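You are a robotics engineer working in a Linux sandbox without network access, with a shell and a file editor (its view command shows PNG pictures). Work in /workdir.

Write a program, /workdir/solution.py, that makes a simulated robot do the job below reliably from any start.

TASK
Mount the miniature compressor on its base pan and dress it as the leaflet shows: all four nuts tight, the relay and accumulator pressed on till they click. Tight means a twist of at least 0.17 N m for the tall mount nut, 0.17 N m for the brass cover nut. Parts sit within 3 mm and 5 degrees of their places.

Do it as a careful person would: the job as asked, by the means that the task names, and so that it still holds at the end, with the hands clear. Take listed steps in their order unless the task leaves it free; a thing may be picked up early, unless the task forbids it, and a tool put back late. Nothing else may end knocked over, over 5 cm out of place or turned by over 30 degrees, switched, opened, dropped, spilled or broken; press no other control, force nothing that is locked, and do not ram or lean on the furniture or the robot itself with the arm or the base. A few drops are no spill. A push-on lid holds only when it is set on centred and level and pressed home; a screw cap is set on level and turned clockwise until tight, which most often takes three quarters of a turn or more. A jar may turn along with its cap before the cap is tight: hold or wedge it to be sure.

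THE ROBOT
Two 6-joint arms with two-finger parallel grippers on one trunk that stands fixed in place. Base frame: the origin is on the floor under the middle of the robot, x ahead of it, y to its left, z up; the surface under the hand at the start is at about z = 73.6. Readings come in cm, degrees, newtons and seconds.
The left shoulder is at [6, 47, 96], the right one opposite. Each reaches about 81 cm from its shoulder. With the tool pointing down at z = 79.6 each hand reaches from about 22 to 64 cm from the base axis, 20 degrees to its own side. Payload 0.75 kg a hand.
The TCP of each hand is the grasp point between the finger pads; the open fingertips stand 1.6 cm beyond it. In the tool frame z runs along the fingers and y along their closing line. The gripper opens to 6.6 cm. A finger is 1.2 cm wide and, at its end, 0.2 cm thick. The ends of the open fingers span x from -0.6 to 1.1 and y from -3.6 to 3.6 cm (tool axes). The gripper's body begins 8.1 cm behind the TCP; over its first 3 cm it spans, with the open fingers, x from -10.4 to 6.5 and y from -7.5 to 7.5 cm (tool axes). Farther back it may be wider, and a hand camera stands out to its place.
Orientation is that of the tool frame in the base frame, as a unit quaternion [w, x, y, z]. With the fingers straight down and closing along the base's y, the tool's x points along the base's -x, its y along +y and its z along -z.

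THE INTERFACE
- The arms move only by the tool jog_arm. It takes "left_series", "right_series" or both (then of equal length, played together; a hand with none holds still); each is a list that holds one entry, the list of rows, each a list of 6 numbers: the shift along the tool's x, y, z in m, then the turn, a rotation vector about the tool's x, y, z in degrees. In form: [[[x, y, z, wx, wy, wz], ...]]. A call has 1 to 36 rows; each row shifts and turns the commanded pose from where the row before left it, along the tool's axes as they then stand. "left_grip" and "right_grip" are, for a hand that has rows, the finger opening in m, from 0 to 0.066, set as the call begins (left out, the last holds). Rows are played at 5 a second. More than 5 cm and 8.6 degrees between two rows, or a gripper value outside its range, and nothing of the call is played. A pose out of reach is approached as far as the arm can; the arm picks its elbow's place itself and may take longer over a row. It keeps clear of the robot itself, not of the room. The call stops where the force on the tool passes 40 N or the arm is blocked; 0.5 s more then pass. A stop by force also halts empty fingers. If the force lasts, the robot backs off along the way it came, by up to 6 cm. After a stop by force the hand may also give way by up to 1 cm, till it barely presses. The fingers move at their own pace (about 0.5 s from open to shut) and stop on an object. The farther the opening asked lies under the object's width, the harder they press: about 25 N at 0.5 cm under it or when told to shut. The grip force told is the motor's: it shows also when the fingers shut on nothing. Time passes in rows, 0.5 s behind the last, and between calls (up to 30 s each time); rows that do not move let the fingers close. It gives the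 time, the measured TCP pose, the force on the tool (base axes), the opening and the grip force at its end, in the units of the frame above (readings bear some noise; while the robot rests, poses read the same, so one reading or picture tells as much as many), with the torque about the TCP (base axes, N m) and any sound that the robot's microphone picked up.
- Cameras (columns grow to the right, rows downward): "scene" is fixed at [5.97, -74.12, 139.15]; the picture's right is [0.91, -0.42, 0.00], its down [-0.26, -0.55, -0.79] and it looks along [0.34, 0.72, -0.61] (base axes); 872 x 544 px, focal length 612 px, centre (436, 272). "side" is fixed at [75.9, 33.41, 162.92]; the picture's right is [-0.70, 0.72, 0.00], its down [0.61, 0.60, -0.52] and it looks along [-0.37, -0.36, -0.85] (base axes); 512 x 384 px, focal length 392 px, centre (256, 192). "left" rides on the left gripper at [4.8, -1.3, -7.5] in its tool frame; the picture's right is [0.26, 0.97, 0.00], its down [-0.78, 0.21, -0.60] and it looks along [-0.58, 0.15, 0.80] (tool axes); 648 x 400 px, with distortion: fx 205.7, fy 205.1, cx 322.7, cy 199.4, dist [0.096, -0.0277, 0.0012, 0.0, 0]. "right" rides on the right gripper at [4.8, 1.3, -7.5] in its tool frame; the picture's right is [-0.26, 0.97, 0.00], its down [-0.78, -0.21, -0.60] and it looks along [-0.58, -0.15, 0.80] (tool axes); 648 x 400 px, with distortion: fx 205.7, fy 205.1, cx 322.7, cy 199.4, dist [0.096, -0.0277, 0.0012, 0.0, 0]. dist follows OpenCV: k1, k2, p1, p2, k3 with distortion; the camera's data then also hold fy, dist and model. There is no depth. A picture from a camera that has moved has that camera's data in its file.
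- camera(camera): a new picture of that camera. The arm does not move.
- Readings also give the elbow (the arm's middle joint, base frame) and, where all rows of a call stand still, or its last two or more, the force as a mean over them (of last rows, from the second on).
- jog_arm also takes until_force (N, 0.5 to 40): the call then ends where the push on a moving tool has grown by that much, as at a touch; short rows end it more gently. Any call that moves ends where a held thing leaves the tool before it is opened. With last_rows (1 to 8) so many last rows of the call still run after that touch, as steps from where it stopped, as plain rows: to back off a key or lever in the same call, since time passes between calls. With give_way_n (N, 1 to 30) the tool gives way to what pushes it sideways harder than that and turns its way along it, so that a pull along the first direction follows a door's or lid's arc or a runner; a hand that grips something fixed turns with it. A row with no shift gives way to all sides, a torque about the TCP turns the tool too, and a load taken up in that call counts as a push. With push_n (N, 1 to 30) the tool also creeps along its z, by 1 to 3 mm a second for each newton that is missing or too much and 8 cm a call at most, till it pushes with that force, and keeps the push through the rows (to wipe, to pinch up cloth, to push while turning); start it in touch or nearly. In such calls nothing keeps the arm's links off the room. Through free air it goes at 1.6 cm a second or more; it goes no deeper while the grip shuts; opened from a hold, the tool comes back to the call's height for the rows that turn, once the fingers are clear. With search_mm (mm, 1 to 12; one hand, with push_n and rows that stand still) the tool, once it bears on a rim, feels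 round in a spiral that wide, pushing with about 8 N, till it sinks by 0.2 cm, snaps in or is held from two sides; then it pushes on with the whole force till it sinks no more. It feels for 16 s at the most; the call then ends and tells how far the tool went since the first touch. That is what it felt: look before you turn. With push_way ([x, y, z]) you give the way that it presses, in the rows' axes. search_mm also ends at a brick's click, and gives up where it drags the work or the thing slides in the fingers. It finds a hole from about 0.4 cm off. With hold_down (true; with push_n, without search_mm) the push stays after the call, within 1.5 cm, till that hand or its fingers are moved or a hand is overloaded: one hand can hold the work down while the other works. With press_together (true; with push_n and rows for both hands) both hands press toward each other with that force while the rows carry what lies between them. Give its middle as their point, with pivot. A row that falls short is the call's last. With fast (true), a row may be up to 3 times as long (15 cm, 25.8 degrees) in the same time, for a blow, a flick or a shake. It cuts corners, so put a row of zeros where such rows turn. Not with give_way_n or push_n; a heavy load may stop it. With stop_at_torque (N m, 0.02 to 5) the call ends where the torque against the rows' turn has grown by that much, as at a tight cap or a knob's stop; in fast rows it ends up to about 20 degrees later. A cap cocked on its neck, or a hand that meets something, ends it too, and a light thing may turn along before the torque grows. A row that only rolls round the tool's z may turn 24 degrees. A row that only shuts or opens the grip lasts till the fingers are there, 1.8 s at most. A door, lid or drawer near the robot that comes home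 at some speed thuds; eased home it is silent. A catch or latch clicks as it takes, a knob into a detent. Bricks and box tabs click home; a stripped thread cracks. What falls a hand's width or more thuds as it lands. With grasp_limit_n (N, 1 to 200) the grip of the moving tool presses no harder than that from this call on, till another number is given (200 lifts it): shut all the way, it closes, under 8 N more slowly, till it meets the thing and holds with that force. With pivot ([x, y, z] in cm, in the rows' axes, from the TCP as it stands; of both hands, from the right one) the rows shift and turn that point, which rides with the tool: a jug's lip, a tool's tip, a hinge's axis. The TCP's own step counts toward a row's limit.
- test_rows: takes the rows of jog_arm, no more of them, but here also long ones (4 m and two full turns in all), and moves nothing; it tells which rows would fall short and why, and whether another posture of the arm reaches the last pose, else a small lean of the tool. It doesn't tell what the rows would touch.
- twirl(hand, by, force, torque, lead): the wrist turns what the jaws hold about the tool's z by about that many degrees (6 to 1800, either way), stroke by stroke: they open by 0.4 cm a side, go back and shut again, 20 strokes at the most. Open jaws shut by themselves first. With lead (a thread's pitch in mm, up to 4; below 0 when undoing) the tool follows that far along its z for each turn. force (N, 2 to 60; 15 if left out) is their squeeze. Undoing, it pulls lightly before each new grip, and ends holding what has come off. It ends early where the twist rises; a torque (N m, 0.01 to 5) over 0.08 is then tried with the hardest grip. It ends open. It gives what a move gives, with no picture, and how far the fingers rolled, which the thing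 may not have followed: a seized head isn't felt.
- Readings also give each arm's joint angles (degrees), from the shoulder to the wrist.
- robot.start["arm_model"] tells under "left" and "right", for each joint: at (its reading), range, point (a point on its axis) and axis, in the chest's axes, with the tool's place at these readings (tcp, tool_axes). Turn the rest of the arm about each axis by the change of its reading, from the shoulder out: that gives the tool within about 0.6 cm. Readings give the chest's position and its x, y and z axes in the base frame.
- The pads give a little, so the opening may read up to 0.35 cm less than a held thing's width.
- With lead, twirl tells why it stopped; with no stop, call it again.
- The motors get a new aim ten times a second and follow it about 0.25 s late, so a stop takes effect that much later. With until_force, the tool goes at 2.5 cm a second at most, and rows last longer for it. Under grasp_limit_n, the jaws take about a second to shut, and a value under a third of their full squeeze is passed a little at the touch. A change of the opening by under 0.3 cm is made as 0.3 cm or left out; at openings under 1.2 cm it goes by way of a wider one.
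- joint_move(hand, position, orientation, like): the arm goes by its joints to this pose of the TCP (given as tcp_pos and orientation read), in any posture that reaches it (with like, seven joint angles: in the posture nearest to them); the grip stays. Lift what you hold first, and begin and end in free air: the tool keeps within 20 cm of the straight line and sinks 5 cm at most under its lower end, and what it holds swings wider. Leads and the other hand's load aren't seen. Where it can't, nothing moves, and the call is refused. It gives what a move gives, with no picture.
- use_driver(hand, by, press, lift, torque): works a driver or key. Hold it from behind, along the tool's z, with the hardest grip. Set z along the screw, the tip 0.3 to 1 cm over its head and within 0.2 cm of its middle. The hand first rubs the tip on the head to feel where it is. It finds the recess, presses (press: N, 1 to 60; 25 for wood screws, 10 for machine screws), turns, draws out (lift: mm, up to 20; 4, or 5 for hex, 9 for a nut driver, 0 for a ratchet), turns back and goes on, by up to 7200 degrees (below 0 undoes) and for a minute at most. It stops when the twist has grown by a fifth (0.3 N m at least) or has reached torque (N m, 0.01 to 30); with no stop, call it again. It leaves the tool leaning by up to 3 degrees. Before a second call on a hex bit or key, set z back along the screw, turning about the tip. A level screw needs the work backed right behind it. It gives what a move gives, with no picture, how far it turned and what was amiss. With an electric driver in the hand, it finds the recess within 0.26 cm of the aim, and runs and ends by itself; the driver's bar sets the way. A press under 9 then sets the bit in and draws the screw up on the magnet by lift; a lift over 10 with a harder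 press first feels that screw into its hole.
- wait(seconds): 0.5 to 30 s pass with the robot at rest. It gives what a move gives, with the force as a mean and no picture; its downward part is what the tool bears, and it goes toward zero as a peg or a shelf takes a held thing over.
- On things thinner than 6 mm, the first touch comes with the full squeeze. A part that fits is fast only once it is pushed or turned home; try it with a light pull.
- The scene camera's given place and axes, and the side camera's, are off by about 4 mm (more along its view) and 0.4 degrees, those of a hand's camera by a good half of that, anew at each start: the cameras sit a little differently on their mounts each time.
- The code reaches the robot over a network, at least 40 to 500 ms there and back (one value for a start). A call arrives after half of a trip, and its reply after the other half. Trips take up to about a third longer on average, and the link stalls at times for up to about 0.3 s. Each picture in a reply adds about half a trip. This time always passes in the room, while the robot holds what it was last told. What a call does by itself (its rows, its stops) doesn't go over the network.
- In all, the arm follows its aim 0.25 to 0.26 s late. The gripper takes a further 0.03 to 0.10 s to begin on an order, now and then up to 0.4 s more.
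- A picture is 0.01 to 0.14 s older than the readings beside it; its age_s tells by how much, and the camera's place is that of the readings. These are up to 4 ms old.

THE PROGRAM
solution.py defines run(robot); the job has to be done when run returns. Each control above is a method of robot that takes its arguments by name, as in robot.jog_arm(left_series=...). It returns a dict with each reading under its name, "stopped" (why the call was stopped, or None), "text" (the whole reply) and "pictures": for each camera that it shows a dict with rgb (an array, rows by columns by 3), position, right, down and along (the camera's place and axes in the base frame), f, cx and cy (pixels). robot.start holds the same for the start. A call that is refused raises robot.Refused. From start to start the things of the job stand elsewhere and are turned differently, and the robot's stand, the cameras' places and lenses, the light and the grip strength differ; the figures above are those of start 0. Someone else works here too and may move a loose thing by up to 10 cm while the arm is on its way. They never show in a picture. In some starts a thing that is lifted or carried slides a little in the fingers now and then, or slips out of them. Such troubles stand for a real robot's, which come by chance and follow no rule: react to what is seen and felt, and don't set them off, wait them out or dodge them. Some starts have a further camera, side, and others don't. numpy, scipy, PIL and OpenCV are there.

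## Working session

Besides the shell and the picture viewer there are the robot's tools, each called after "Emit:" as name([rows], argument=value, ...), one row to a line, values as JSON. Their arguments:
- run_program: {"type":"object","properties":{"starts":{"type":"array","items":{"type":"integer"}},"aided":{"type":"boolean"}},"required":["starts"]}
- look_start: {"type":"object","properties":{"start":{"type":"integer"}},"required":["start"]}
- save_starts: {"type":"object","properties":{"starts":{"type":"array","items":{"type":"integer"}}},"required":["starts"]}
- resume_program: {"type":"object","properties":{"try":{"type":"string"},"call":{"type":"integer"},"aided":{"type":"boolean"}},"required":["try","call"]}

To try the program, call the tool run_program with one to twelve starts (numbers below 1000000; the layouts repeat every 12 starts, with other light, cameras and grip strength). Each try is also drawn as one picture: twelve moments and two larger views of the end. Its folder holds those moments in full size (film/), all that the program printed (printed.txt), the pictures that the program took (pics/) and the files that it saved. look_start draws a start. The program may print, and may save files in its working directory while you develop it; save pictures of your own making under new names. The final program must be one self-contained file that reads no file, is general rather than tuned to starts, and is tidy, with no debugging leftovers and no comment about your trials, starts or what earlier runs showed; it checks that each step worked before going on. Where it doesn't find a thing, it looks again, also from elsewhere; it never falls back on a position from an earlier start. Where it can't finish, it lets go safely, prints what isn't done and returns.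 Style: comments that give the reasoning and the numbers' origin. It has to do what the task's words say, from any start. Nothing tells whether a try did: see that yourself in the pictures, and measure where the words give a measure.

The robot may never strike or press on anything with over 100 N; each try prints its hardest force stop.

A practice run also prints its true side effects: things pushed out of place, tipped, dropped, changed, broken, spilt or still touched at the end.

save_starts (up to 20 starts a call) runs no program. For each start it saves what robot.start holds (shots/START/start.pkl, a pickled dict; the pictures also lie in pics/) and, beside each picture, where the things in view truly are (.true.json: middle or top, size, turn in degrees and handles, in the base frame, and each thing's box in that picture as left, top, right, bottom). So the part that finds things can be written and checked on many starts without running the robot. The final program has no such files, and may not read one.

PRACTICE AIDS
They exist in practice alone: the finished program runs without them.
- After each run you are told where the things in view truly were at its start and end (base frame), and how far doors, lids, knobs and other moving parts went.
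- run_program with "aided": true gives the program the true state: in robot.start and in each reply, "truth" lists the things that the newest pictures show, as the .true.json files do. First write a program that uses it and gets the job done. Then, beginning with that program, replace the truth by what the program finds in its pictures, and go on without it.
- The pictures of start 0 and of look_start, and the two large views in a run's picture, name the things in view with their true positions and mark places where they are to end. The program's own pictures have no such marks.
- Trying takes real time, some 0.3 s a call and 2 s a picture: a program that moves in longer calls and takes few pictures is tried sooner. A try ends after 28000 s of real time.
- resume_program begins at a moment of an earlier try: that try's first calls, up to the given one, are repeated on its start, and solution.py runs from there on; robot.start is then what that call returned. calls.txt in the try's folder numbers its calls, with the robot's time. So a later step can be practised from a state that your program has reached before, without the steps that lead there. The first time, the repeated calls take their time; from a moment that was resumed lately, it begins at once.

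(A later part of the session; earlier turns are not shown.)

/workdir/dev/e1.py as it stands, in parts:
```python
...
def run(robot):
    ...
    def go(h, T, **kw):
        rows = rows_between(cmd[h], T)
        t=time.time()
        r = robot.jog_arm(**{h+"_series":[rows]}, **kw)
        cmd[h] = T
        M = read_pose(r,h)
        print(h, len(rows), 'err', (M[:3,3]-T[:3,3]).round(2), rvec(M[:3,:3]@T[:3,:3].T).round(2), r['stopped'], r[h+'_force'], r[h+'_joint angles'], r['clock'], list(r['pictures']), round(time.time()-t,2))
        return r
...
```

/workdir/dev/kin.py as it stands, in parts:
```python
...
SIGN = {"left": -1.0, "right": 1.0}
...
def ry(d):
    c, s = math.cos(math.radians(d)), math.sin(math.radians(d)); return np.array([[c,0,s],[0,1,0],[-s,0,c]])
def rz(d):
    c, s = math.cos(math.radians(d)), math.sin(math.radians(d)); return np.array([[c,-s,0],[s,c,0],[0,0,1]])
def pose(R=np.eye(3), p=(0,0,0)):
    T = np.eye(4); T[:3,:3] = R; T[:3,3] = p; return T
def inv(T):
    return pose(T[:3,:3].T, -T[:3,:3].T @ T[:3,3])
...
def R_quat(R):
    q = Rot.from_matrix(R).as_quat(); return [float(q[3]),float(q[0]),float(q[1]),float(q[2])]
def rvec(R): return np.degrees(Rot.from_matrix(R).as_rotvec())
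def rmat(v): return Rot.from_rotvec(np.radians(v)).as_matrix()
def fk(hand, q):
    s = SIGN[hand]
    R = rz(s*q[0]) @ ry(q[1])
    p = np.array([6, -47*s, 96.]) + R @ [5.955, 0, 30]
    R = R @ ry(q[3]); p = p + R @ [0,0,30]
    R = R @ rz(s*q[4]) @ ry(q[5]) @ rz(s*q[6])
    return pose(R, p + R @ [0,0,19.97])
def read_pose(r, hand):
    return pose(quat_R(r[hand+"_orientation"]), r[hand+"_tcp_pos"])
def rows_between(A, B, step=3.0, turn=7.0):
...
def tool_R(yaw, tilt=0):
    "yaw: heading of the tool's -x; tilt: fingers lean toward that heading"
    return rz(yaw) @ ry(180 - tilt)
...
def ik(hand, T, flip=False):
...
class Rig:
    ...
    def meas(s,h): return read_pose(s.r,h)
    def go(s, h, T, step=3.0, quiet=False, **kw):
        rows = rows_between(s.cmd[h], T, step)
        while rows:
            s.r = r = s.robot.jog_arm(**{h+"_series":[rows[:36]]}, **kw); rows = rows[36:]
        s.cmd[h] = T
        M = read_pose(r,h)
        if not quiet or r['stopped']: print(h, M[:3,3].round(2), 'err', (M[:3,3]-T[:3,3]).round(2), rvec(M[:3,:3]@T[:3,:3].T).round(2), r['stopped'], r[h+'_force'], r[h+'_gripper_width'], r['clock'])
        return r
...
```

View /workdir/v/a.png

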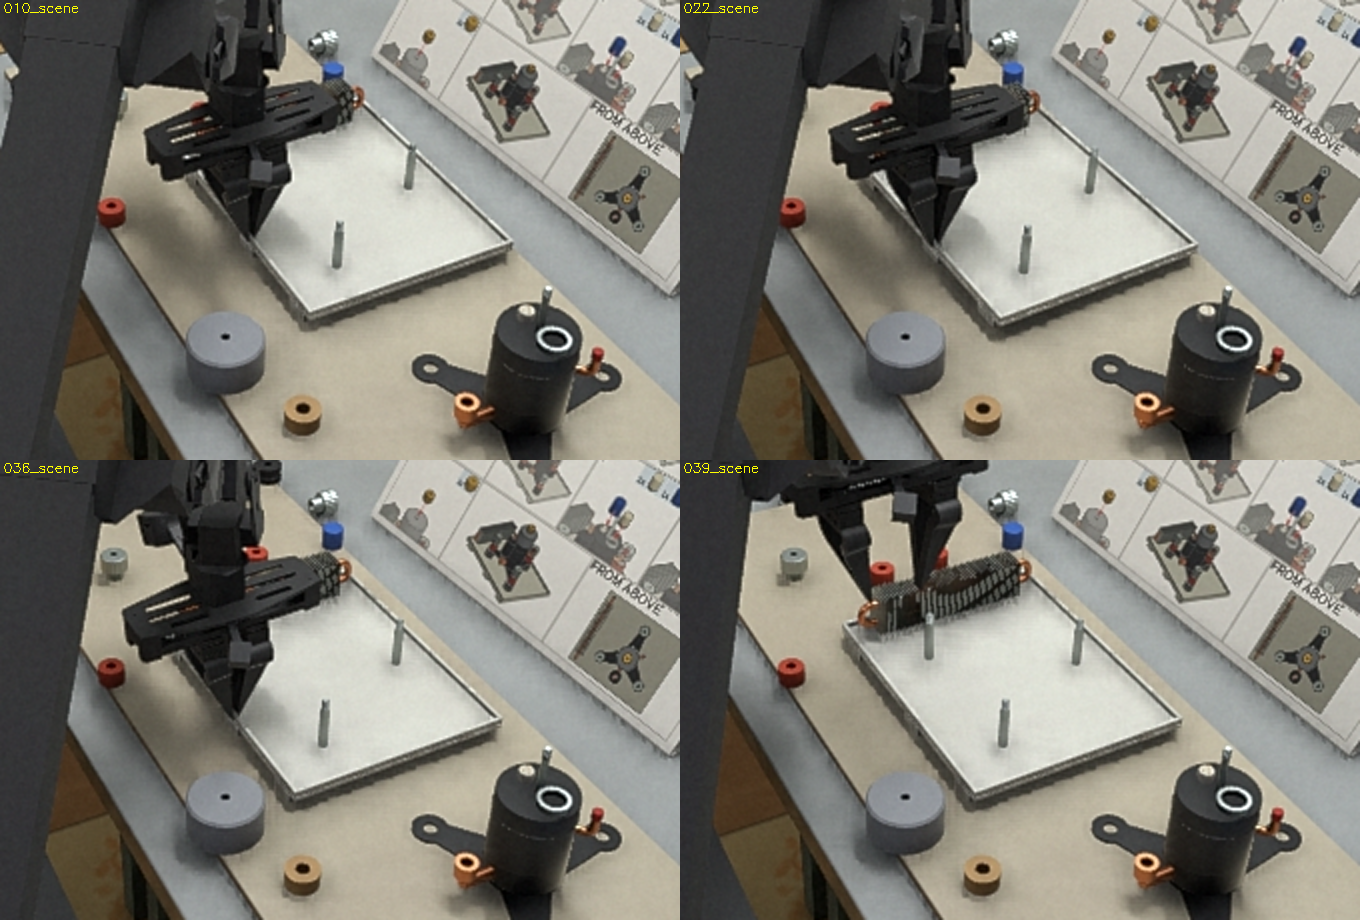

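```bash
cd /workdir/dev; cat > sfm.py <<'E'
import sys,pickle,numpy as np,cv2,time
from kin import *
import scipy.sparse as sp, scipy.sparse.linalg as spl
def load(d):
    S=pickle.load(open(d+'/shots.pkl','rb'))
    for s in S: s['pic']['rgb']=cv2.imdecode(s['pic']['rgb'],1)
    return S
def camT(p):
    R=np.array([p['right'],p['down'],p['along']]).T
    u,_,v=np.linalg.svd(R); return pose(u@v,p['position'])
def K(p): return np.array([[p['f'],0,p['cx']],[0,p.get('fy',p['f']),p['cy']],[0,0,1]])
def norm(p,uv):
    return cv2.undistortPointsIter(uv.reshape(-1,1,2).astype(float),K(p),np.array(p.get('dist',np.zeros(5))),None,None,(3,50,1e-9)).reshape(-1,2)
if __name__=='__main__':
    d=sys.argv[1]; S=load(d)[4:int(sys.argv[2])]
    masks={}
    for h in SIGN:
        st=np.array([s['pic']['rgb'].max(2) for s in S if s['cam']==h])
        m=(np.percentile(st,85,axis=0)>75).astype(np.uint8); masks[h]=cv2.erode(m,np.ones((9,9)))
    sift=cv2.SIFT_create(900,contrastThreshold=0.012,enable_precise_upscale=True)
    F=[]
    for s in S:
        g=cv2.cvtColor(s['pic']['rgb'],cv2.COLOR_RGB2GRAY)
        k,de=sift.detectAndCompute(g,masks[s['cam']])
        uv=np.array([a.pt for a in k])+0.5; sz=np.array([a.size for a in k])
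        de=np.sqrt(de/de.sum(1,keepdims=True)); ok=sz<10
        F.append((norm(s['pic'],uv[ok]),de[ok]))
    T=[camT(s['pic']) for s in S]
    par={}
    def find(a):
        while par.setdefault(a,a)!=a: a=par[a]
        return a
    for i in range(len(S)):
        for j in range(i):
            D=F[i][1]@F[j][1].T; a=D.argmax(1); srt=-np.partition(-D,1,axis=1)[:,:2]
            ok=(np.sqrt(np.maximum(2-2*srt[:,0],0))<0.75*np.sqrt(2-2*srt[:,1]))&(D.argmax(0)[a]==np.arange(len(a)))
            ii=np.where(ok)[0]; jj=a[ok]
            if len(ii)<20: continue
            E,m=cv2.findEssentialMat(F[i][0][ii],F[j][0][jj],np.eye(3),cv2.USAC_FAST,0.99,1/205)
            if m is None or m.sum()<18: continue
            for x,y in zip(ii[m.ravel()>0],jj[m.ravel()>0]): par[find((i,x))]=find((j,y))
    tr={}
    for a in list(par): tr.setdefault(find(a),[]).append(a)
    tr=[t for t in tr.values() if len(t)>=4 and len({a for a,_ in t})==len(t)]
    ci=[];pi=[];ob=[];X=[]
    for t in tr:
        A=np.zeros((3,3));b=np.zeros(3)
        for i,k in t:
            v=T[i][:3,:3]@[*F[i][0][k],1]; v/=np.linalg.norm(v); M=np.eye(3)-np.outer(v,v)
            A+=M+1e-3*np.eye(3); b+=M@T[i][:3,3]+1e-3*(T[i][:3,3]+50*v)
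        x=np.linalg.solve(A,b)
        e=[]
        for i,k in t:
            c=(x-T[i][:3,3])@T[i][:3,:3]; v=np.array([*F[i][0][k],1]); e.append(c@v/np.linalg.norm(c)/np.linalg.norm(v))
        if min(e)<np.cos(0.2): continue
        for i,k in t: ci.append(i);pi.append(len(X));ob.append(F[i][0][k])
        X.append(x)
    ci,pi,ob,X=map(np.array,(ci,pi,ob,X)); print(len(X),len(ob))
    T0=np.array(T); T=T0.copy(); n=len(T)
    for it in range(50):
        c=np.einsum('ni,nij->nj',X[pi]-T[ci,:3,3],T[ci,:3,:3]); z=np.maximum(c[:,2],1)
        r=(c[:,:2]/z[:,None]-ob)*205; e=np.linalg.norm(r,axis=1)
        sc=max(0.5,20*0.8**it); w=1/np.sqrt(1+(e/sc)**2)/max(sc,.5)*1.5
        J=np.zeros((len(c),2,3)); J[:,0,0]=J[:,1,1]=205/z; J[:,:,2]=-205*c[:,:2]/z[:,None]**2; J*=w[:,None,None]
        Jx=np.einsum('nab,ncb->nac',J,T[ci,:3,:3]); Jw=np.cross(J,c[:,None,:])
        data=np.concatenate([-Jx,Jw,Jx],2)
        cols=np.concatenate([ci[:,None]*6+np.arange(6),6*n+pi[:,None]*3+np.arange(3)],1)[:,None,:].repeat(2,1)
        A=sp.csr_matrix((data.ravel(),(np.arange(2*len(c)).repeat(9),cols.ravel())),shape=(2*len(c),6*n+3*len(X)))
        pw=np.r_[np.tile([1/2**2]*3+[1/0.3**2]*3,n),np.full(3*len(X),1e-3)]
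        pr=np.r_[np.concatenate([np.r_[T[i,:3,3]-T0[i,:3,3],np.radians(rvec(T0[i,:3,:3].T@T[i,:3,:3]))] for i in range(n)]),np.zeros(3*len(X))]
        H=(A.T@A+sp.diags(pw)).tocsr(); g=-(A.T@(r*w[:,None]).ravel())-pw*pr
        B=H[:6*n,6*n:]; C=H[6*n:,6*n:].tobsr((3,3)); Ci=sp.bsr_matrix((np.linalg.inv(C.data),C.indices,C.indptr))
        dc=np.linalg.solve((H[:6*n,:6*n]-B@Ci@B.T).toarray(),g[:6*n]-B@(Ci@g[6*n:])); dx=Ci@(g[6*n:]-B.T@dc)
        X+=dx.reshape(-1,3)
        for i in range(n): T[i,:3,3]+=dc[6*i:6*i+3]; T[i,:3,:3]=T[i,:3,:3]@rmat(np.degrees(dc[6*i+3:6*i+6]))
    print(np.median(e),(e<1).mean()); cnt=np.bincount(ci[e<1],minlength=n); print(cnt)
    pickle.dump(dict(T=T,T0=T0,X=X,cnt=cnt,ci=ci[e<1.2],pi=pi[e<1.2],ob=ob[e<1.2]),open(d+'/sfm.pkl','wb'))
    np.set_printoptions(suppress=True,precision=2,linewidth=200)
    for i in list(range(0,8))+list(range(45,53)):
        print(S[i]['cam'],cnt[i],T[i,:3,3]-T0[i,:3,3],rvec(T[i,:3,:3]@T0[i,:3,:3].T),S[i]['r'][S[i]['cam']+'_joint angles'])
E
time (python3 sfm.py ../runs/003_start0 94 & python3 sfm.py ../runs/003_start12 94 > /tmp/o2; wait; cat /tmp/o2)
```

```text
1281 9126
0.27111624736307155 0.871137409598948
[188 178  15  69  18   9 119 135 129  48 125  55 136 149  95  45  34 129
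  18  14  92  32 182 150  70  61 130  54  22 182  71  60  55  63  33  69
 147 137 117 171 143 110  55 178  60  38  17 194  41 154 114  48  39  53
  51  22  48 152  99 136  20 119  25 121  69 102  36  75  45  25  50 131
  54 103  91 100 105 178  69  11 195 103  22  29 173 113  88  91 156  93]
right 188 [-0.34 -0.13 -0.08] [-2.63 -0.78  4.69] [20.4, 1.0, 0.0, 120.7, 26.6, 43.9, -19.7]
right 178 [ 0.03 -0.39  0.07] [-3.34 -0.88  3.79] [48.7, 1.1, 0.0, 115.2, -18.3, 54.2, 39.7]
right 15 [-0.19  0.28  0.33] [-2.   -1.09  2.96] [62.0, 39.4, 0.0, 44.2, -6.0, 105.5, -84.5]
right 69 [-0.07  0.58  0.41] [-3.27  0.15  3.2 ] [37.8, 30.8, 0.0, 67.5, -19.1, 76.7, -101.7]
right 18 [-0.05  0.17 -0.01] [-2.   -1.79  2.88] [51.3, 53.4, 0.0, 20.9, 12.7, 97.9, -78.0]
right 9 [ 2.43 -1.09 -1.23] [-1.11  0.94  3.72] [60.5, 26.7, 0.0, 76.4, -4.5, 99.7, -56.8]
right 119 [0.18 0.3  0.18] [-3.09 -1.65  3.8 ] [45.2, -15.0, 0.0, 124.1, -1.2, 49.9, -60.6]
right 135 [-0.25 -0.23 -0.51] [-1.44 -2.19  3.32] [54.4, 40.4, 0.0, 43.3, 25.6, 91.8, 22.5]
left 38 [0.19 0.3  0.15] [1.2  2.03 1.39] [35.1, 37.6, 0.0, 59.9, -8.9, 107.8, 99.5]
left 17 [-0.   -0.03  0.09] [1.83 1.6  2.24] [51.0, 30.0, 0.0, 73.7, -18.4, 93.5, -31.3]
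left 194 [0.23 0.12 0.  ] [1.34 2.59 0.73] [48.4, 32.0, 0.0, 59.5, 2.9, 72.6, 17.0]
left 41 [-0.26  0.29 -0.13] [1.71 2.61 0.22] [46.7, 24.6, 0.0, 67.7, 15.6, 80.8, -95.6]
left 154 [0.18 0.07 0.07] [1.38 2.09 1.73] [50.0, 38.2, 0.0, 54.3, -13.7, 89.1, 13.2]
left 114 [0.2  0.07 0.05] [1.69 2.58 1.11] [55.4, 11.9, 0.0, 96.4, 0.5, 52.0, -2.3]
left 48 [-0.24 -0.06  0.24] [1.26 2.74 0.69] [33.3, 21.2, 0.0, 78.8, 8.1, 97.0, -73.6]
left 39 [-0.06  0.44  0.23] [2.23 1.93 1.2 ] [58.9, 23.9, 0.0, 84.0, 1.9, 76.2, -62.8]
895 6304
0.2514006205777449 0.8842005076142132
[136 150   5  43   5   6 110  99 108  31 105  33  90  85  67  30  25  86
   5   8  84  11 121 100  27  33  97  17   7 143  42  14  31  22  11  50
 127 104  84 124 111  98  25 114  27  25   5 160   9 145  81   9   4  38
  39  13  23 116  78  86   1  79   3  96  47  97   4  70  34  22  19 104
  10  99  72  80  73 119  50   3 165  79   5  23 133  86  71  88  98  62]
right 136 [-0.16 -0.1  -0.12] [-2.19 -0.61  4.47] [20.5, 1.4, 0.0, 120.0, 25.9, 44.5, -19.1]
right 150 [ 0.16 -0.43  0.13] [-2.86 -0.81  3.72] [48.6, 1.5, 0.0, 114.4, -18.1, 54.9, 39.0]
right 5 [-1.04  1.24 -0.1 ] [-2.48 -0.52  2.25] [62.2, 39.6, 0.0, 43.7, -6.0, 105.7, -84.3]
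right 43 [-0.5   1.02  0.43] [-3.71  0.36  2.53] [37.8, 30.9, 0.0, 67.1, -19.1, 77.3, -102.2]
right 5 [0.82 0.39 0.16] [-1.25  0.37  2.77] [51.2, 53.5, 0.0, 21.2, 13.1, 97.8, -78.3]
right 6 [ 0.86  0.47 -0.61] [-1.55  0.62  3.25] [60.5, 27.4, 0.0, 75.7, -4.6, 100.0, -57.1]
right 110 [0.13 0.43 0.33] [-2.78 -1.04  3.69] [45.1, -14.6, 0.0, 123.5, -1.1, 50.4, -60.7]
right 99 [-0.03 -0.3  -0.25] [-1.11 -1.75  3.08] [54.4, 40.9, 0.0, 42.1, 25.4, 92.4, 22.7]
left 25 [-0.22  0.59 -0.87] [1.7  1.24 1.87] [35.0, 37.5, 0.0, 60.3, -9.0, 107.5, 99.2]
left 5 [-0.37  0.04 -0.31] [1.73 0.47 2.48] [51.0, 30.5, 0.0, 72.7, -18.5, 94.1, -31.6]
left 160 [0.38 0.16 0.07] [1.72 2.82 1.11] [48.2, 31.9, 0.0, 60.1, 3.2, 71.9, 17.0]
left 9 [-0.47 -0.22 -0.21] [1.65 2.48 0.62] [46.8, 24.8, 0.0, 67.4, 15.7, 81.3, -95.7]
left 145 [0.39 0.17 0.27] [1.78 2.26 1.99] [50.0, 38.1, 0.0, 54.6, -13.6, 89.0, 13.0]
left 81 [0.36 0.03 0.08] [1.94 2.6  1.45] [55.1, 12.3, 0.0, 96.2, 0.8, 52.0, -2.5]
left 9 [-0.61 -0.17  0.52] [1.56 2.31 1.05] [33.3, 21.3, 0.0, 78.2, 8.0, 97.8, -73.5]
left 4 [-0.23  0.1  -0.08] [2.07 1.49 1.56] [58.9, 24.4, 0.0, 83.5, 1.9, 76.6, -62.6]
real	0m48.349s
user	1m31.088s
sys	0m2.659s
```

```bash
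cd /workdir/dev; cat > fitkin.py <<'E'
from sfm import *
from scipy.optimize import least_squares
np.set_printoptions(suppress=True,precision=2,linewidth=200)
J=[0,1,3,4,5,6]
def frames(hand,q):
    s=SIGN[hand]; R=rz(s*q[0]); o=np.array([6,-47*s,96.]); P=[o,o]; A=[s*R[:,2],R[:,1]]
    R=R@ry(q[1]); e=o+R@[5.955,0,30]; P.append(e);A.append(R[:,1])
    R=R@ry(q[3]); w=e+R@[0,0,30]; P.append(w);A.append(s*R[:,2])
    R=R@rz(s*q[4]); P.append(w);A.append(R[:,1]); R=R@ry(q[5]); P.append(w);A.append(s*R[:,2]); R=R@rz(s*q[6])
    return np.array(P),np.array(A),R
def grav(hand,q):
    P,A,R=frames(hand,q)
    ms=[(1,0.8,P[1]+0.68*(P[2]-P[1])),(2,0.74,P[2]+0.6*(P[3]-P[2])),(5,0.75,P[3]+R@[-1,0,9])]
    return np.array([sum(A[j]@np.cross(c-P[j],[0,0,-9.81*m])/100 for k,m,c in ms if k>=j) for j in range(6)])
for d in sys.argv[1:]:
    S=load(d)[4:94]; B=pickle.load(open(d+'/sfm.pkl','rb'))
    idx=[i for i in range(90) if B['cnt'][i]>=65]
    for h in SIGN:
        Cs=[inv(read_pose(s['r'],h))@camT(s['pic']) for s in S if s['cam']==h]
        print(h,np.mean(Cs,0)[:3].round(4).tolist(),np.std(Cs,0).max())
        E=[inv(fk(h,s['r'][h+'_joint angles']))@read_pose(s['r'],h) for s in S if s['cam']==h]; print(np.mean(E,0)[:3,3],np.std(E,0)[:3,3])
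    def res(x,mode,pr=True):
        G=pose(rmat(x[:3]),x[3:6]); out=[]
        for i in idx:
            h=S[i]['cam']; y=x[7:37] if h=='left' else x[37:]
            q=np.array(S[i]['r'][h+'_joint angles']); q2=q.copy(); g=grav(h,q); q2[J]+=y[:6]+(mode>0)*y[12:18]*g+(mode>1)*y[18:24]*np.tanh(g/0.03)+(mode>2)*y[24:30]*q[J]/100
            M=fk(h,q2)@inv(fk(h,q))@B['T0'][i]@pose(rmat(y[6:9]),y[9:12])
            T=B['T'][i].copy(); T[:3,3]=(T[:3,3]-[40,0,100])*(1+x[6]/100); T=G@T; T[:3,3]+=[40,0,100]
            out.append(np.r_[(M[:3,3]-T[:3,3])*10,rvec(M[:3,:3]@T[:3,:3].T)*10])
        return np.r_[np.ravel(out),x*0.3] if pr else np.array(out)
    for mode in range(4):
        r=least_squares(res,np.zeros(67),args=(mode,),loss='soft_l1',max_nfev=8)
        print(d,mode,len(idx),res(r.x,mode,False).std(0),r.x[:7]); print(np.hstack([r.x[7:37].reshape(5,6),r.x[37:].reshape(5,6)])[:mode+2])
E
python3 fitkin.py ../runs/003_start0 & python3 fitkin.py ../runs/003_start12 > /tmp/o2; wait; cat /tmp/o2
```

```text
left [[0.2561, -0.7759, -0.5765, 4.7533], [0.9666, 0.2058, 0.1524, -1.1716], [0.0004, -0.5963, 0.8027, -7.5496]] 0.016106197707792355
[-0.01 -0.   -0.  ] [0.02 0.02 0.03]
right [[-0.2561, -0.7761, -0.5763, 4.7162], [0.9666, -0.2055, -0.1529, 1.2817], [0.0002, -0.5962, 0.8028, -7.5177]] 0.018234474829895556
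[-0.01 -0.    0.  ] [0.03 0.02 0.03]
../runs/003_start0 0 52 [1.56 1.69 0.66 1.   1.15 1.84] [ 0.32  0.24  0.14 -0.18  0.08 -0.49  0.31]
[[-0.38  0.55  0.65  0.59  1.78  0.41  0.93  0.09  0.47 -1.93  0.5  -1.32]
 [ 0.14  0.1  -0.4  -0.29  0.37  0.    0.08  0.63 -1.15 -0.16 -0.09  0.22]]
../runs/003_start0 1 52 [2.11 2.3  1.02 1.8  1.45 3.06] [ 0.43  0.26 -0.04 -0.37  0.08 -0.6   0.27]
[[-0.26  0.16  0.15  0.55  1.2   0.35  1.01 -0.01  0.09 -1.66  0.15 -1.23]
 [ 0.17  0.12 -0.31 -0.36  0.53 -0.1  -0.11  0.47 -1.17 -0.09 -0.09  0.2 ]
 [ 0.    0.02  0.4  -0.13  0.07 -0.01 -0.   -0.04  0.3   0.09  0.01 -0.02]]
../runs/003_start0 2 52 [2.16 2.44 0.78 2.76 1.58 2.79] [ 0.39  0.22 -0.13 -0.33  0.06 -0.58  0.23]
[[-0.28  0.13  0.13  0.57  1.07  0.3   1.   -0.02  0.08 -1.62  0.07 -1.2 ]
 [ 0.24  0.16 -0.23 -0.32  0.55 -0.08 -0.24  0.43 -1.17 -0.09 -0.1   0.2 ]
 [-0.    0.01  0.32 -0.06  0.   -0.    0.   -0.03  0.29  0.07  0.01 -0.01]
 [ 0.    0.13  0.13 -0.12  0.19 -0.16  0.   -0.02  0.08  0.22  0.01 -0.31]]
../runs/003_start0 3 52 [1.92 2.11 0.77 2.52 1.7  2.05] [ 0.45  0.24 -0.12 -0.34  0.1  -0.5   0.25]
[[-0.2   0.13  0.1   0.56  0.94  0.28  0.91 -0.03  0.07 -1.6   0.08 -1.19]
 [ 0.18  0.17 -0.2  -0.29  0.47 -0.04 -0.24  0.43 -1.15 -0.1  -0.09  0.19]
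 [ 0.    0.02  0.23 -0.05  0.04 -0.01  0.   -0.04  0.27  0.07  0.01 -0.01]
 [ 0.    0.13  0.1  -0.14  0.2  -0.22  0.   -0.03  0.07  0.19  0.02 -0.29]
 [-0.23 -0.05  0.11  0.05  0.71  0.22  0.27  0.01 -0.   -0.08  0.08  0.03]]
left [[0.2565, -0.7755, -0.577, 4.7536], [0.9666, 0.2052, 0.1538, -1.1716], [-0.0009, -0.5971, 0.8021, -7.5459]] 0.017467418452517012
[-0.   -0.    0.02] [0.02 0.02 0.02]
right [[-0.2556, -0.7754, -0.5774, 4.7122], [0.9668, -0.2051, -0.1525, 1.2773], [-0.0002, -0.5972, 0.8021, -7.5241]] 0.018424097003720104
[-0.01 -0.    0.01] [0.03 0.02 0.03]
../runs/003_start12 0 45 [1.08 0.41 0.81 0.92 0.94 1.09] [-0.06  0.06  0.44 -0.13  0.25 -0.56  0.73]
[[-0.48  0.2   0.08  0.8   2.7   0.64  1.07 -0.04  0.37 -1.95  0.84 -1.29]
 [ 0.03  0.47 -0.45  0.02 -0.01  0.52 -0.12  0.84 -0.97 -0.22  0.11  0.47]]
../runs/003_start12 1 45 [1.61 1.1  0.98 0.88 1.04 1.94] [ 0.11  0.2   0.24 -0.25  0.15 -0.7   0.44]
[[-0.35  0.26  0.12  0.77  2.    0.59  1.02  0.05  0.08 -1.93  0.44 -1.21]
 [ 0.08  0.47 -0.38 -0.06  0.28  0.27  0.01  0.81 -0.9  -0.13  0.08  0.41]
 [-0.    0.02  0.16 -0.11 -0.   -0.03 -0.   -0.02  0.23  0.01  0.12 -0.03]]
../runs/003_start12 2 45 [2.96 2.34 2.12 3.02 1.86 3.22] [ 0.22  0.1  -0.35 -0.27  0.07 -0.67  0.15]
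[[-0.28  0.08  0.13  0.62  1.05  0.37  0.92 -0.    0.08 -1.4   0.07 -1.06]
 [ 0.21  0.38 -0.16 -0.1   0.67  0.   -0.17  0.41 -1.01 -0.06  0.06  0.26]
 [ 0.    0.05  0.33 -0.04  0.01 -0.01  0.   -0.07  0.24  0.01  0.02 -0.01]
 [ 0.    0.08  0.13 -0.1   0.06 -0.22 -0.   -0.    0.08 -0.09  0.02 -0.2 ]]
../runs/003_start12 3 45 [2.96 2.11 1.53 2.36 2.27 2.74] [ 0.25  0.11 -0.37 -0.3   0.13 -0.63  0.16]
[[-0.19  0.08  0.1   0.62  0.92  0.31  0.85  0.    0.07 -1.36  0.06 -1.01]
 [ 0.12  0.34 -0.13 -0.09  0.65  0.01 -0.17  0.32 -1.02 -0.06  0.06  0.25]
 [ 0.    0.04  0.26 -0.03  0.04 -0.01 -0.    0.02  0.22  0.01  0.01 -0.01]
 [ 0.    0.08  0.1  -0.12  0.11 -0.2   0.    0.    0.07 -0.09 -0.01 -0.17]
 [-0.22 -0.03  0.08  0.03  0.7   0.21  0.3  -0.    0.06 -0.02  0.05  0.04]]
```

```bash
cd /workdir/dev; cat > fitkin.py <<'E'
from sfm import *
np.set_printoptions(suppress=True,precision=2,linewidth=200)
J=[0,1,3,4,5,6]
def frames(hand,q):
    s=SIGN[hand]; R=rz(s*q[0]); o=np.array([6,-47*s,96.]); P=[o,o]; A=[s*R[:,2],R[:,1]]
    R=R@ry(q[1]); e=o+R@[5.955,0,30]; P.append(e);A.append(R[:,1])
    R=R@ry(q[3]); w=e+R@[0,0,30]; P.append(w);A.append(s*R[:,2])
    R=R@rz(s*q[4]); P.append(w);A.append(R[:,1]); R=R@ry(q[5]); P.append(w);A.append(s*R[:,2]); R=R@rz(s*q[6])
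    return np.array(P),np.array(A),R
def grav(hand,q):
    P,A,R=frames(hand,q)
    ms=[(1,0.8,P[1]+0.68*(P[2]-P[1])),(2,0.74,P[2]+0.6*(P[3]-P[2])),(5,0.75,P[3]+R@[-1,0,9])]
    return np.array([sum(A[j]@np.cross(c-P[j],[0,0,-9.81*m])/100 for k,m,c in ms if k>=j) for j in range(6)])
def gn(f,x,n=4,sc=1.0):
    for it in range(n):
        r=f(x)
        if it<2: Jm=np.array([(f(x+1e-4*e)-r)/1e-4 for e in np.eye(len(x))]).T
        w=np.ones(len(r)) if it<2 else 1/np.sqrt(1+(r/sc)**2)
        x=x-np.linalg.lstsq(Jm*w[:,None],r*w,rcond=None)[0]
    return x
if __name__=='__main__':
  for d in sys.argv[1:]:
    S=load(d)[4:94]; B=pickle.load(open(d+'/sfm.pkl','rb'))
    idx=[i for i in range(1,90) if B['cnt'][i]>=65 and i!=45]
    Q=[np.array(s['r'][s['cam']+'_joint angles']) for s in S]; GR=[grav(s['cam'],q) for s,q in zip(S,Q)]
    def res(x,mode,pr=True):
        G=pose(rmat(x[:3]),x[3:6]); out=[]
        for i in idx:
            h=S[i]['cam']; y=x[7:49] if h=='left' else x[49:]
            q=Q[i]; q2=q.copy(); g=GR[i]; q2[J]+=y[:6]+(mode>0)*y[12:18]*g+(mode>1)*y[18:24]*np.tanh(g/0.01)+(mode>2)*y[24:30]*np.sign(Q[i]-Q[i-1])[J]
            M=fk(h,q2)@inv(fk(h,q))@B['T0'][i]@pose(rmat(y[6:9]),y[9:12])
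            if mode>3:
                O=pose(p=[6,-47*SIGN[h],96]); M=O@pose(rmat(y[30:33]*[1,1,0]),y[33:36])@inv(O)@M
            T=B['T'][i].copy(); T[:3,3]=(T[:3,3]-[40,0,100])*(1+x[6]/100); T=G@T; T[:3,3]+=[40,0,100]
            P=pose(p=[0,0,20]); 
            out.append(np.r_[((M@P)[:3,3]-(T@P)[:3,3])*10,rvec(M[:3,:3]@T[:3,:3].T)*10])
        return np.r_[np.ravel(out),x*0.3] if pr else np.array(out)
    for mode in range(5):
        x=gn(lambda x:res(x,mode),np.zeros(91),8)
        print(d,mode,len(idx),res(x,mode,False).std(0),x[:7]); print(np.hstack([x[7:49].reshape(-1,6),x[49:].reshape(-1,6)])[:mode+2])
E
python3 fitkin.py ../runs/003_start0 & python3 fitkin.py ../runs/003_start12 > /tmp/o2; wait; cat /tmp/o2
```

```text
../runs/003_start0 0 51 [0.36 0.37 0.35 0.64 0.8  0.45] [ 0.1   0.1   0.56 -0.17  0.25 -0.26  0.88]
[[-0.56  0.01  0.03  0.64  2.81  0.58  1.07  0.04 -0.   -2.15  1.05 -1.62]
 [ 0.05  0.15 -0.48 -0.22 -0.11  0.34  0.07  0.6  -1.09 -0.21 -0.05  0.25]]
../runs/003_start0 1 51 [0.36 0.36 0.35 0.63 0.74 0.46] [ 0.12  0.12  0.55 -0.19  0.25 -0.31  0.89]
[[-0.54 -0.04  0.12  0.63  2.82  0.58  1.08 -0.02  0.37 -2.13  1.01 -1.66]
 [ 0.04  0.15 -0.5  -0.22 -0.13  0.36  0.06  0.59 -1.04 -0.21 -0.07  0.29]
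 [ 0.    0.01 -0.02  0.2   0.01  0.2   0.    0.   -0.09  0.21  0.19 -0.69]]
../runs/003_start0 2 51 [0.36 0.36 0.34 0.61 0.73 0.44] [ 0.12  0.12  0.55 -0.19  0.25 -0.32  0.9 ]
[[-0.54 -0.01  0.07  0.63  2.8   0.58  1.07  0.    0.19 -2.12  1.   -1.66]
 [ 0.03  0.15 -0.51 -0.22 -0.13  0.36  0.06  0.6  -1.04 -0.21 -0.08  0.29]
 [-0.    0.01 -0.02  0.17 -0.02  0.96  0.    0.   -0.09  0.44  0.2   0.38]
 [-0.   -0.01  0.07  0.01  0.01 -0.03 -0.    0.    0.19 -0.04  0.   -0.03]]
../runs/003_start0 3 51 [0.36 0.37 0.36 0.61 0.7  0.42] [ 0.12  0.13  0.54 -0.19  0.24 -0.32  0.88]
[[-0.53 -0.    0.03  0.63  2.8   0.56  1.07 -0.02  0.14 -2.12  1.01 -1.68]
 [ 0.04  0.16 -0.52 -0.22 -0.12  0.36  0.06  0.59 -1.02 -0.2  -0.07  0.29]
 [ 0.    0.01  0.    0.19 -0.04  0.91 -0.    0.01 -0.06  0.5   0.1   0.37]
 [-0.   -0.    0.03  0.    0.01 -0.03 -0.   -0.02  0.14 -0.04  0.   -0.03]
 [-0.01  0.01  0.01  0.    0.   -0.01 -0.   -0.01  0.    0.01 -0.02 -0.  ]]
../runs/003_start0 4 51 [0.32 0.4  0.38 0.3  0.69 0.4 ] [ 0.14  0.01  0.03 -0.13 -0.05 -0.15  0.81]
[[-0.04  0.04  0.08  0.71  2.75  0.34  0.52 -0.22  0.06 -2.22  1.09 -1.53]
 [ 0.04  0.27 -0.68 -0.23 -0.12  0.36  0.04  0.66 -1.18 -0.22 -0.07  0.28]
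 [ 0.    0.01  0.01  0.28  0.    0.47 -0.    0.01 -0.02  0.1   0.01  0.28]
 [-0.    0.04  0.08  0.01  0.01 -0.03 -0.   -0.22  0.06 -0.01  0.   -0.01]
 [-0.01  0.    0.01  0.02  0.01 -0.   -0.01 -0.    0.    0.01 -0.02 -0.01]
 [-0.07 -0.32 -0.    0.52 -0.03  0.12 -0.15  0.2  -0.   -0.38  0.08  0.03]]
../runs/003_start12 0 44 [0.97 0.29 0.66 0.51 0.93 0.9 ] [-0.06 -0.07  0.44 -0.06  0.28 -0.38  0.78]
[[-0.56  0.13 -0.07  0.71  2.84  0.37  1.05  0.03  0.08 -2.12  1.04 -1.44]
 [ 0.03  0.59 -0.59 -0.01  0.02  0.5  -0.06  0.73 -0.84 -0.2   0.16  0.42]]
../runs/003_start12 1 44 [1.   0.29 0.64 0.49 0.88 0.89] [-0.04 -0.04  0.45 -0.06  0.32 -0.44  0.78]
[[-0.59  0.06 -0.02  0.71  2.8   0.36  1.07  0.13  0.4  -2.11  0.97 -1.4 ]
 [ 0.02  0.59 -0.6  -0.01  0.01  0.51 -0.05  0.76 -0.86 -0.2   0.13  0.44]
 [ 0.    0.01  0.01  0.14 -0.03 -0.8  -0.   -0.01 -0.1  -0.02  0.29 -0.52]]
../runs/003_start12 2 44 [1.01 0.3  0.66 0.46 0.83 0.9 ] [-0.03 -0.03  0.45 -0.06  0.32 -0.44  0.78]
[[-0.59  0.02 -0.01  0.71  2.81  0.37  1.07  0.06  0.23 -2.1   0.93 -1.41]
 [ 0.02  0.58 -0.6  -0.01  0.01  0.51 -0.04  0.77 -0.86 -0.2   0.12  0.45]
 [-0.    0.01  0.02  0.06  0.01 -0.54 -0.   -0.01 -0.12  0.33  0.29 -0.46]
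 [ 0.    0.02 -0.01  0.01 -0.01 -0.01 -0.    0.06  0.23 -0.06  0.03  0.  ]]
../runs/003_start12 3 44 [1.   0.31 0.66 0.46 0.81 0.88] [-0.03 -0.02  0.46 -0.06  0.32 -0.44  0.78]
[[-0.59  0.03 -0.    0.72  2.81  0.4   1.07  0.04  0.19 -2.1   0.95 -1.33]
 [ 0.02  0.57 -0.58 -0.    0.01  0.5  -0.04  0.82 -0.92 -0.21  0.12  0.45]
 [-0.    0.01  0.01  0.07  0.   -0.51  0.   -0.   -0.1   0.22  0.18 -0.4 ]
 [ 0.    0.03 -0.    0.02 -0.01 -0.01  0.    0.04  0.19 -0.06  0.04  0.  ]
 [ 0.    0.    0.    0.02  0.    0.01  0.   -0.    0.   -0.02 -0.02 -0.  ]]
../runs/003_start12 4 44 [1.01 0.28 0.64 0.3  0.74 0.86] [-0.04 -0.   -0.   -0.06  0.02 -0.25  0.67]
[[-0.15 -0.05 -0.01  0.78  2.81  0.49  0.56 -0.23  0.15 -2.2   1.03 -1.33]
 [ 0.04  0.49 -0.5   0.02  0.04  0.48 -0.06  0.83 -0.94 -0.21  0.14  0.42]
 [ 0.    0.02  0.06 -0.02 -0.07 -0.9  -0.    0.01 -0.06 -0.06  0.08 -0.52]
 [ 0.   -0.05 -0.01  0.05 -0.   -0.   -0.   -0.23  0.15 -0.04  0.06  0.01]
 [ 0.   -0.01 -0.    0.02  0.01  0.01  0.   -0.    0.   -0.02 -0.01  0.  ]
 [-0.05 -0.12 -0.    0.43 -0.11  0.11 -0.21  0.35 -0.   -0.37  0.09  0.13]]
```

```bash
cd /workdir/dev; cat > lag.py <<'E'
from fitkin import *
for d in sys.argv[1:]:
    S=load(d)[4:94]
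    for h in SIGN:
        s=[a for a in S if a['cam']==h]
        qc=np.array([ik(h,a['cmd'][h]) for a in s]); qm=np.array([a['r'][h+'_joint angles'] for a in s])
        g=np.array([grav(h,q) for q in qm])[1:]; dq=np.diff(qc,axis=0)[:,J]; e=(qc-qm)[1:,J]
        for j in range(6):
            ok=abs(dq[:,j])>(15 if j in(1,2) else 8)
            o=[]
            for sg in(1,-1):
                m=ok&(np.sign(dq[:,j])==sg); o.append(np.percentile(e[m,j],[10,50,90]))
            print(h,j,*o)
E
python3 lag.py ../runs/003_start0 ../runs/003_start12
cat > e4.py <<'E'
def run(robot):
    np.set_printoptions(suppress=True,precision=2,linewidth=200)
    g = Rig(robot); h="right"; J=[0,1,3,4,5,6]
    g.go("left", pose(tool_R(-20), [25,40,108]))
    rng=np.random.default_rng(0)
    def jm(T):
        t=time.time(); c=g.r['clock']
        g.r=robot.joint_move(hand=h, position=T[:3,3].tolist(), orientation=R_quat(T[:3,:3]), like=ik(h,T).tolist()); g.cmd[h]=T
        rep('jm %.1f %.1f'%(time.time()-t,g.r['clock']-c),T)
    def rep(n,T): print(n,(g.meas(h)[:3,3]-T[:3,3]),(ik(h,T)-ik(h,g.meas(h)))[J],g.r['stopped'])
    def play(qs):
        rows=[]
        for q in qs:
            T=fk(h,q); rows+=rows_between(g.cmd[h],T,5,8.6); g.cmd[h]=T
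        g.r=robot.jog_arm(right_series=[rows])
    for k in range(4):
        T=pose(tool_R(rng.uniform(-30,60),rng.uniform(0,20)),[rng.uniform(32,45),rng.uniform(-25,-5),rng.uniform(92,96)]); q=ik(h,T)
        jm(T)
        if k==0: print(g.r['text'])
        play([q]); rep('still',T)
        A=np.array([0.5,1.0,0,0.9,0.8,0.8,0.8])
        play([q+A*(1-i/8)*(-1)**i for i in range(9) for _ in range(2)]); rep('dither18',T)
        play([q+A*(1-i/8)*(-1)**(i+1) for i in range(9) for _ in range(2)]); rep('dither18',T)
        qc=q+(q-ik(h,g.meas(h)))
        play([qc+A*(1-i/8)*(-1)**(i+1) for i in range(9) for _ in range(2)]); rep('corr',T)
        play([q-A,q-2*A,q-2*A,q-A,q-0.5*A,q,q]); rep('oneway',T)
        qc=q+(q-ik(h,g.meas(h)))
        play([qc,qc]); rep('cont',T)
        play([qc]); rep('still',T)
        qc=qc+(q-ik(h,g.meas(h)))
        play([qc,qc]); rep('cont',T)
        g.r=robot.wait(seconds=3); rep('wait',T)
E
cat kin.py e4.py > ../solution.py
```

```text
left 0 [-0.17  0.03  0.26] [-0.06  0.09  0.28]
left 1 [0.33 0.81 0.93] [-0.76 -0.47  0.25]
left 2 [-0.69 -0.06  0.22] [-1.37 -0.97 -0.65]
left 3 [-0.89 -0.2   0.13] [-0.73 -0.34  0.22]
left 4 [0.06 0.46 0.73] [-0.49  0.12  0.56]
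left 5 [0.01 0.32 0.72] [-0.4  -0.16  0.29]
right 0 [-0.16  0.03  0.15] [-0.2   0.12  0.35]
right 1 [-0.79  0.12  0.59] [-1.19 -0.85 -0.18]
right 2 [-0.48  0.19  0.71] [-0.71 -0.24  1.68]
right 3 [-0.37 -0.05  0.29] [-0.77 -0.4   0.08]
right 4 [-0.7   0.17  0.61] [-0.43  0.    0.29]
right 5 [-0.27 -0.02  0.27] [-0.73 -0.4  -0.01]
left 0 [-0.17  0.09  0.23] [-0.07  0.13  0.35]
left 1 [-0.23  0.42  0.84] [-1.01 -0.57  0.25]
left 2 [-0.53  0.04  0.41] [-1.31 -0.35  0.37]
left 3 [-0.78 -0.4  -0.05] [-0.69 -0.33  0.09]
left 4 [-0.21  0.4   0.77] [-0.33 -0.08  0.54]
left 5 [0.02 0.42 0.69] [-0.31  0.03  0.43]
right 0 [-0.15 -0.03  0.17] [-0.12  0.1   0.25]
right 1 [-0.92 -0.17  0.32] [-1.44 -0.84 -0.59]
right 2 [-0.23  0.27  0.74] [-0.45  0.43  1.62]
right 3 [-0.4   0.01  0.29] [-0.67 -0.32  0.2 ]
right 4 [-0.94 -0.14  0.23] [-0.58 -0.23  0.2 ]
right 5 [-0.21  0.09  0.47] [-0.51 -0.31  0.19]
```

Emit:
run_program(starts=[0])

```text
start 0: the program ran to its end; ended at 95 s after 41 calls; force stops 0; side effects: none; picture: runs/005_start0/film.png
truly, at the start (base frame, cm): miniature compressor middle [51.1, -28.5, 80.3], turned -88.0 degrees; black rubber mount middle [30.2, 25.6, 75.4], turned -34.0 degrees; red rubber bush middle [43.9, 14.4, 75.3], turned 11.0 degrees; black rubber mount middle [58.2, 29.5, 75.4], turned -3.0 degrees; red rubber bush middle [49.7, 14.7, 75.3], turned 34.0 degrees; black rubber mount middle [52.3, 26.2, 75.4], turned -98.0 degrees; red rubber bush middle [30.9, 3.9, 75.3], turned -71.0 degrees; overload protector middle [42.5, -41.7, 74.4], turned -10.0 degrees; round terminal cover middle [32.5, -15.8, 76.0], turned -72.0 degrees; tall mount nut middle [36.7, 18.6, 75.8], turned -179.0 degrees; tall mount nut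 middle [41.9, 33.1, 74.9], turned 16.0 degrees; tall mount nut middle [60.7, 22.0, 74.8], turned -89.0 degrees; suction accumulator middle [34.0, -39.7, 76.1], turned 59.0 degrees; blue start relay middle [58.1, 14.9, 75.5], turned -127.0 degrees; brass cover nut middle [29.5, -26.8, 74.7], turned 106.0 degrees; beige kit board middle [45.0, -4.2, 74.7], turned -88.0 degrees
truly, at the end (base frame, cm): miniature compressor middle [51.1, -28.5, 80.3], turned -88.0 degrees; black rubber mount middle [30.2, 25.6, 75.4], turned -34.0 degrees; red rubber bush middle [43.9, 14.4, 75.3], turned 11.0 degrees; black rubber mount middle [58.2, 29.5, 75.4], turned -3.0 degrees; red rubber bush middle [49.7, 14.7, 75.3], turned 34.0 degrees; black rubber mount middle [52.3, 26.2, 75.4], turned -98.0 degrees; red rubber bush middle [30.9, 3.9, 75.3], turned -71.0 degrees; overload protector middle [42.5, -41.7, 74.4], turned -10.0 degrees; round terminal cover middle [32.5, -15.8, 76.0], turned -72.0 degrees; tall mount nut middle [36.7, 18.6, 75.8], turned -179.0 degrees; tall mount nut middle [41.9, 33.1, 74.9], turned 16.0 degrees; tall mount nut middle [60.7, 22.0, 74.8], turned -89.0 degrees; suction accumulator middle [34.0, -39.7, 76.1], turned 59.0 degrees; blue start relay middle [58.1, 14.9, 75.5], turned -127.0 degrees; brass cover nut middle [29.5, -26.8, 74.7], turned 106.0 degrees; beige kit board middle [45.0, -4.2, 74.7], turned -88.0 degrees
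rr [-0.   -0.09 -0.05] [ 0.07  0.15 -0.29  0.08  0.27  0.17] None
oneway [ 0.07 -0.    0.05] [-0.03 -0.01  0.11  0.2  -0.02 -0.09] None
cont [-0.05  0.04 -0.06] [-0.04 -0.04 -0.08 -0.13  0.09 -0.1 ] None
still [-0.05  0.04 -0.07] [-0.04 -0.04 -0.09 -0.13  0.11 -0.1 ] None
cont [-0.05  0.05 -0.1 ] [-0.02 -0.14 -0.04 -0.2   0.04  0.06] None
wait [-0.05  0.04 -0.1 ] [-0.   -0.13 -0.05 -0.2   0.05  0.07] None
jm 0.9 1.3 [-0.25 -0.44 -0.73] [ 0.13 -0.05 -1.23  0.16  0.29 -0.36] None
still [-0.21 -0.39 -0.71] [ 0.16 -0.14 -1.06  0.03  0.24 -0.28] None
dither18 [-0.14 -0.34 -1.12] [ 0.17 -0.88 -0.66  0.06 -0.03  0.12] None
dither18 [-0.24 -0.22 -1.27] [ 0.02 -1.24 -0.35 -0.03 -0.43 -0.05] None
corr [0.05 0.09 0.12] [-0.12  0.15 -0.05  0.22  0.34 -0.19] None
oneway [ 0.03 -0.25 -0.36] [ 0.17 -0.07 -0.56  0.21  0.34 -0.04] None
cont [-0.19 -0.13 -0.39] [-0.06 -0.27 -0.24  0.07 -0.34 -0.03] None
still [-0.19 -0.13 -0.39] [-0.06 -0.27 -0.24  0.07 -0.34 -0.03] None
cont [-0.1  -0.   -0.28] [-0.06 -0.26 -0.09 -0.06 -0.1  -0.08] None
wait [-0.1  -0.   -0.28] [-0.06 -0.26 -0.09 -0.06 -0.1  -0.08] None
jm 0.7 1.0 [ 0.11 -0.11 -1.1 ] [ 0.12 -1.39 -0.08  0.18  0.34 -0.28] None
still [ 0.   -0.07 -1.1 ] [ 0.02 -1.4  -0.07  0.14  0.12 -0.12] None
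dither18 [-0.25 -0.08 -1.24] [-0.1  -1.37 -0.41  0.06 -0.03 -0.22] None
dither18 [-0.09 -0.12 -0.75] [ 0.11 -0.92 -0.1  -0.07 -0.18  0.24] None
corr [-0.01  0.04 -0.25] [-0.15 -0.29 -0.06  0.23  0.14 -0.31] None
oneway [-0.06 -0.07 -0.27] [ 0.   -0.17 -0.27  0.09  0.15  0.13] None
cont [-0.22 -0.15 -0.36] [-0.02 -0.27 -0.31  0.1  -0.3  -0.3 ] None
still [-0.22 -0.16 -0.36] [-0.01 -0.26 -0.32  0.1  -0.3  -0.29] None
cont [-0.12 -0.06 -0.36] [ 0.02 -0.27 -0.31 -0.07  0.07  0.3 ] None
wait [-0.12 -0.05 -0.36] [ 0.01 -0.28 -0.29 -0.07  0.07  0.29] None
jm 1.2 1.9 [-0.18 -0.1  -1.35] [ 0.08 -1.66 -0.14 -0.41 -0.05  0.07] None
still [-0.18 -0.11 -1.36] [ 0.05 -1.71 -0.08 -0.35 -0.16  0.03] None
dither18 [-0.25 -0.19 -0.89] [-0.07 -0.84 -0.49 -0.01 -0.05 -0.09] None
dither18 [-0.17 -0.27 -0.87] [ 0.14 -0.85 -0.41 -0.15 -0.11  0.19] None
corr [ 0.05  0.04 -0.09] [-0.08 -0.12 -0.06  0.3   0.24 -0.15] None
oneway [ 0.05 -0.14 -0.32] [ 0.25 -0.33 -0.13 -0.16  0.11  0.39] None
cont [-0.11 -0.04 -0.32] [-0.09 -0.39 -0.04  0.02 -0.23 -0.23] None
still [-0.11 -0.04 -0.32] [-0.09 -0.39 -0.04  0.02 -0.23 -0.23] None
cont [-0.1  -0.02 -0.32] [-0.07 -0.37 -0.06 -0.04 -0.12 -0.19] None
wait [-0.1  -0.02 -0.32] [-0.07 -0.37 -0.06 -0.04 -0.12 -0.19] None
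```

```bash
cd /workdir; head -45 runs/005_start0/printed.txt
```

```text
left [ 25.01  40.11 108.01] err [0.01 0.11 0.01] [-0.58 -0.01  0.19] None [2.8, -0.6, 0.6] 6.61 2.6
jm 0.9 1.6 [-0.1  -0.02 -0.86] [-0.07 -1.44  0.02 -0.04 -0.21 -0.32] None
clock: 4.2
left_tcp_pos: [24.98, 40.14, 107.99]
left_orientation: [0.001, 0.173, 0.985, -0.005]
left_force: [3.3, -1.4, 1.8]
left_moment: [0.02, -0.05, 0.02]
left_gripper_width: 6.61
left_grip_force: 0.0
left_joint angles: [19.4, -29.8, 0.0, 114.2, 0.5, 95.5, -0.6]
left_elbow: [-3.22, 50.19, 125.0]
right_tcp_pos: [32.43, -24.69, 94.39]
right_orientation: [0.033, -0.234, 0.972, 0.005]
right_force: [3.8, 3.5, -0.7]
right_moment: [-0.13, 0.07, -0.02]
right_gripper_width: 6.61
right_grip_force: 0.1
right_joint angles: [40.8, -0.5, 0.0, 113.5, -1.3, 63.4, 14.3]
right_elbow: [10.31, -43.29, 126.01]
chest position: [0.02, 0.02, 96.01]
chest axes: [[1.0, 0.0, 0.0], [0.0, 1.0, 0.0], [0.0, 0.0, 1.0]]
still [-0.13 -0.05 -0.85] [-0.03 -1.26 -0.18 -0.09 -0.03 -0.27] None
dither18 [-0.16 -0.25 -0.58] [ 0.13 -0.51 -0.54  0.01  0.05 -0.  ] None
dither18 [-0.24 -0.07 -0.59] [-0.22 -0.71 -0.31  0.09 -0.14 -0.27] None
corr [-0.   -0.09 -0.05] [ 0.07  0.15 -0.29  0.08  0.27  0.17] None
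oneway [ 0.07 -0.    0.05] [-0.03 -0.01  0.11  0.2  -0.02 -0.09] None
cont [-0.05  0.04 -0.06] [-0.04 -0.04 -0.08 -0.13  0.09 -0.1 ] None
still [-0.05  0.04 -0.07] [-0.04 -0.04 -0.09 -0.13  0.11 -0.1 ] None
cont [-0.05  0.05 -0.1 ] [-0.02 -0.14 -0.04 -0.2   0.04  0.06] None
wait [-0.05  0.04 -0.1 ] [-0.   -0.13 -0.05 -0.2   0.05  0.07] None
jm 0.9 1.3 [-0.25 -0.44 -0.73] [ 0.13 -0.05 -1.23  0.16  0.29 -0.36] None
still [-0.21 -0.39 -0.71] [ 0.16 -0.14 -1.06  0.03  0.24 -0.28] None
dither18 [-0.14 -0.34 -1.12] [ 0.17 -0.88 -0.66  0.06 -0.03  0.12] None
dither18 [-0.24 -0.22 -1.27] [ 0.02 -1.24 -0.35 -0.03 -0.43 -0.05] None
corr [0.05 0.09 0.12] [-0.12  0.15 -0.05  0.22  0.34 -0.19] None
oneway [ 0.03 -0.25 -0.36] [ 0.17 -0.07 -0.56  0.21  0.34 -0.04] None
cont [-0.19 -0.13 -0.39] [-0.06 -0.27 -0.24  0.07 -0.34 -0.03] None
still [-0.19 -0.13 -0.39] [-0.06 -0.27 -0.24  0.07 -0.34 -0.03] None
cont [-0.1  -0.   -0.28] [-0.06 -0.26 -0.09 -0.06 -0.1  -0.08] None
wait [-0.1  -0.   -0.28] [-0.06 -0.26 -0.09 -0.06 -0.1  -0.08] None
jm 0.7 1.0 [ 0.11 -0.11 -1.1 ] [ 0.12 -1.39 -0.08  0.18  0.34 -0.28] None
still [ 0.   -0.07 -1.1 ] [ 0.02 -1.4  -0.07  0.14  0.12 -0.12] None
dither18 [-0.25 -0.08 -1.24] [-0.1  -1.37 -0.41  0.06 -0.03 -0.22] None
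dither18 [-0.09 -0.12 -0.75] [ 0.11 -0.92 -0.1  -0.07 -0.18  0.24] None
corr [-0.01  0.04 -0.25] [-0.15 -0.29 -0.06  0.23  0.14 -0.31] None
```

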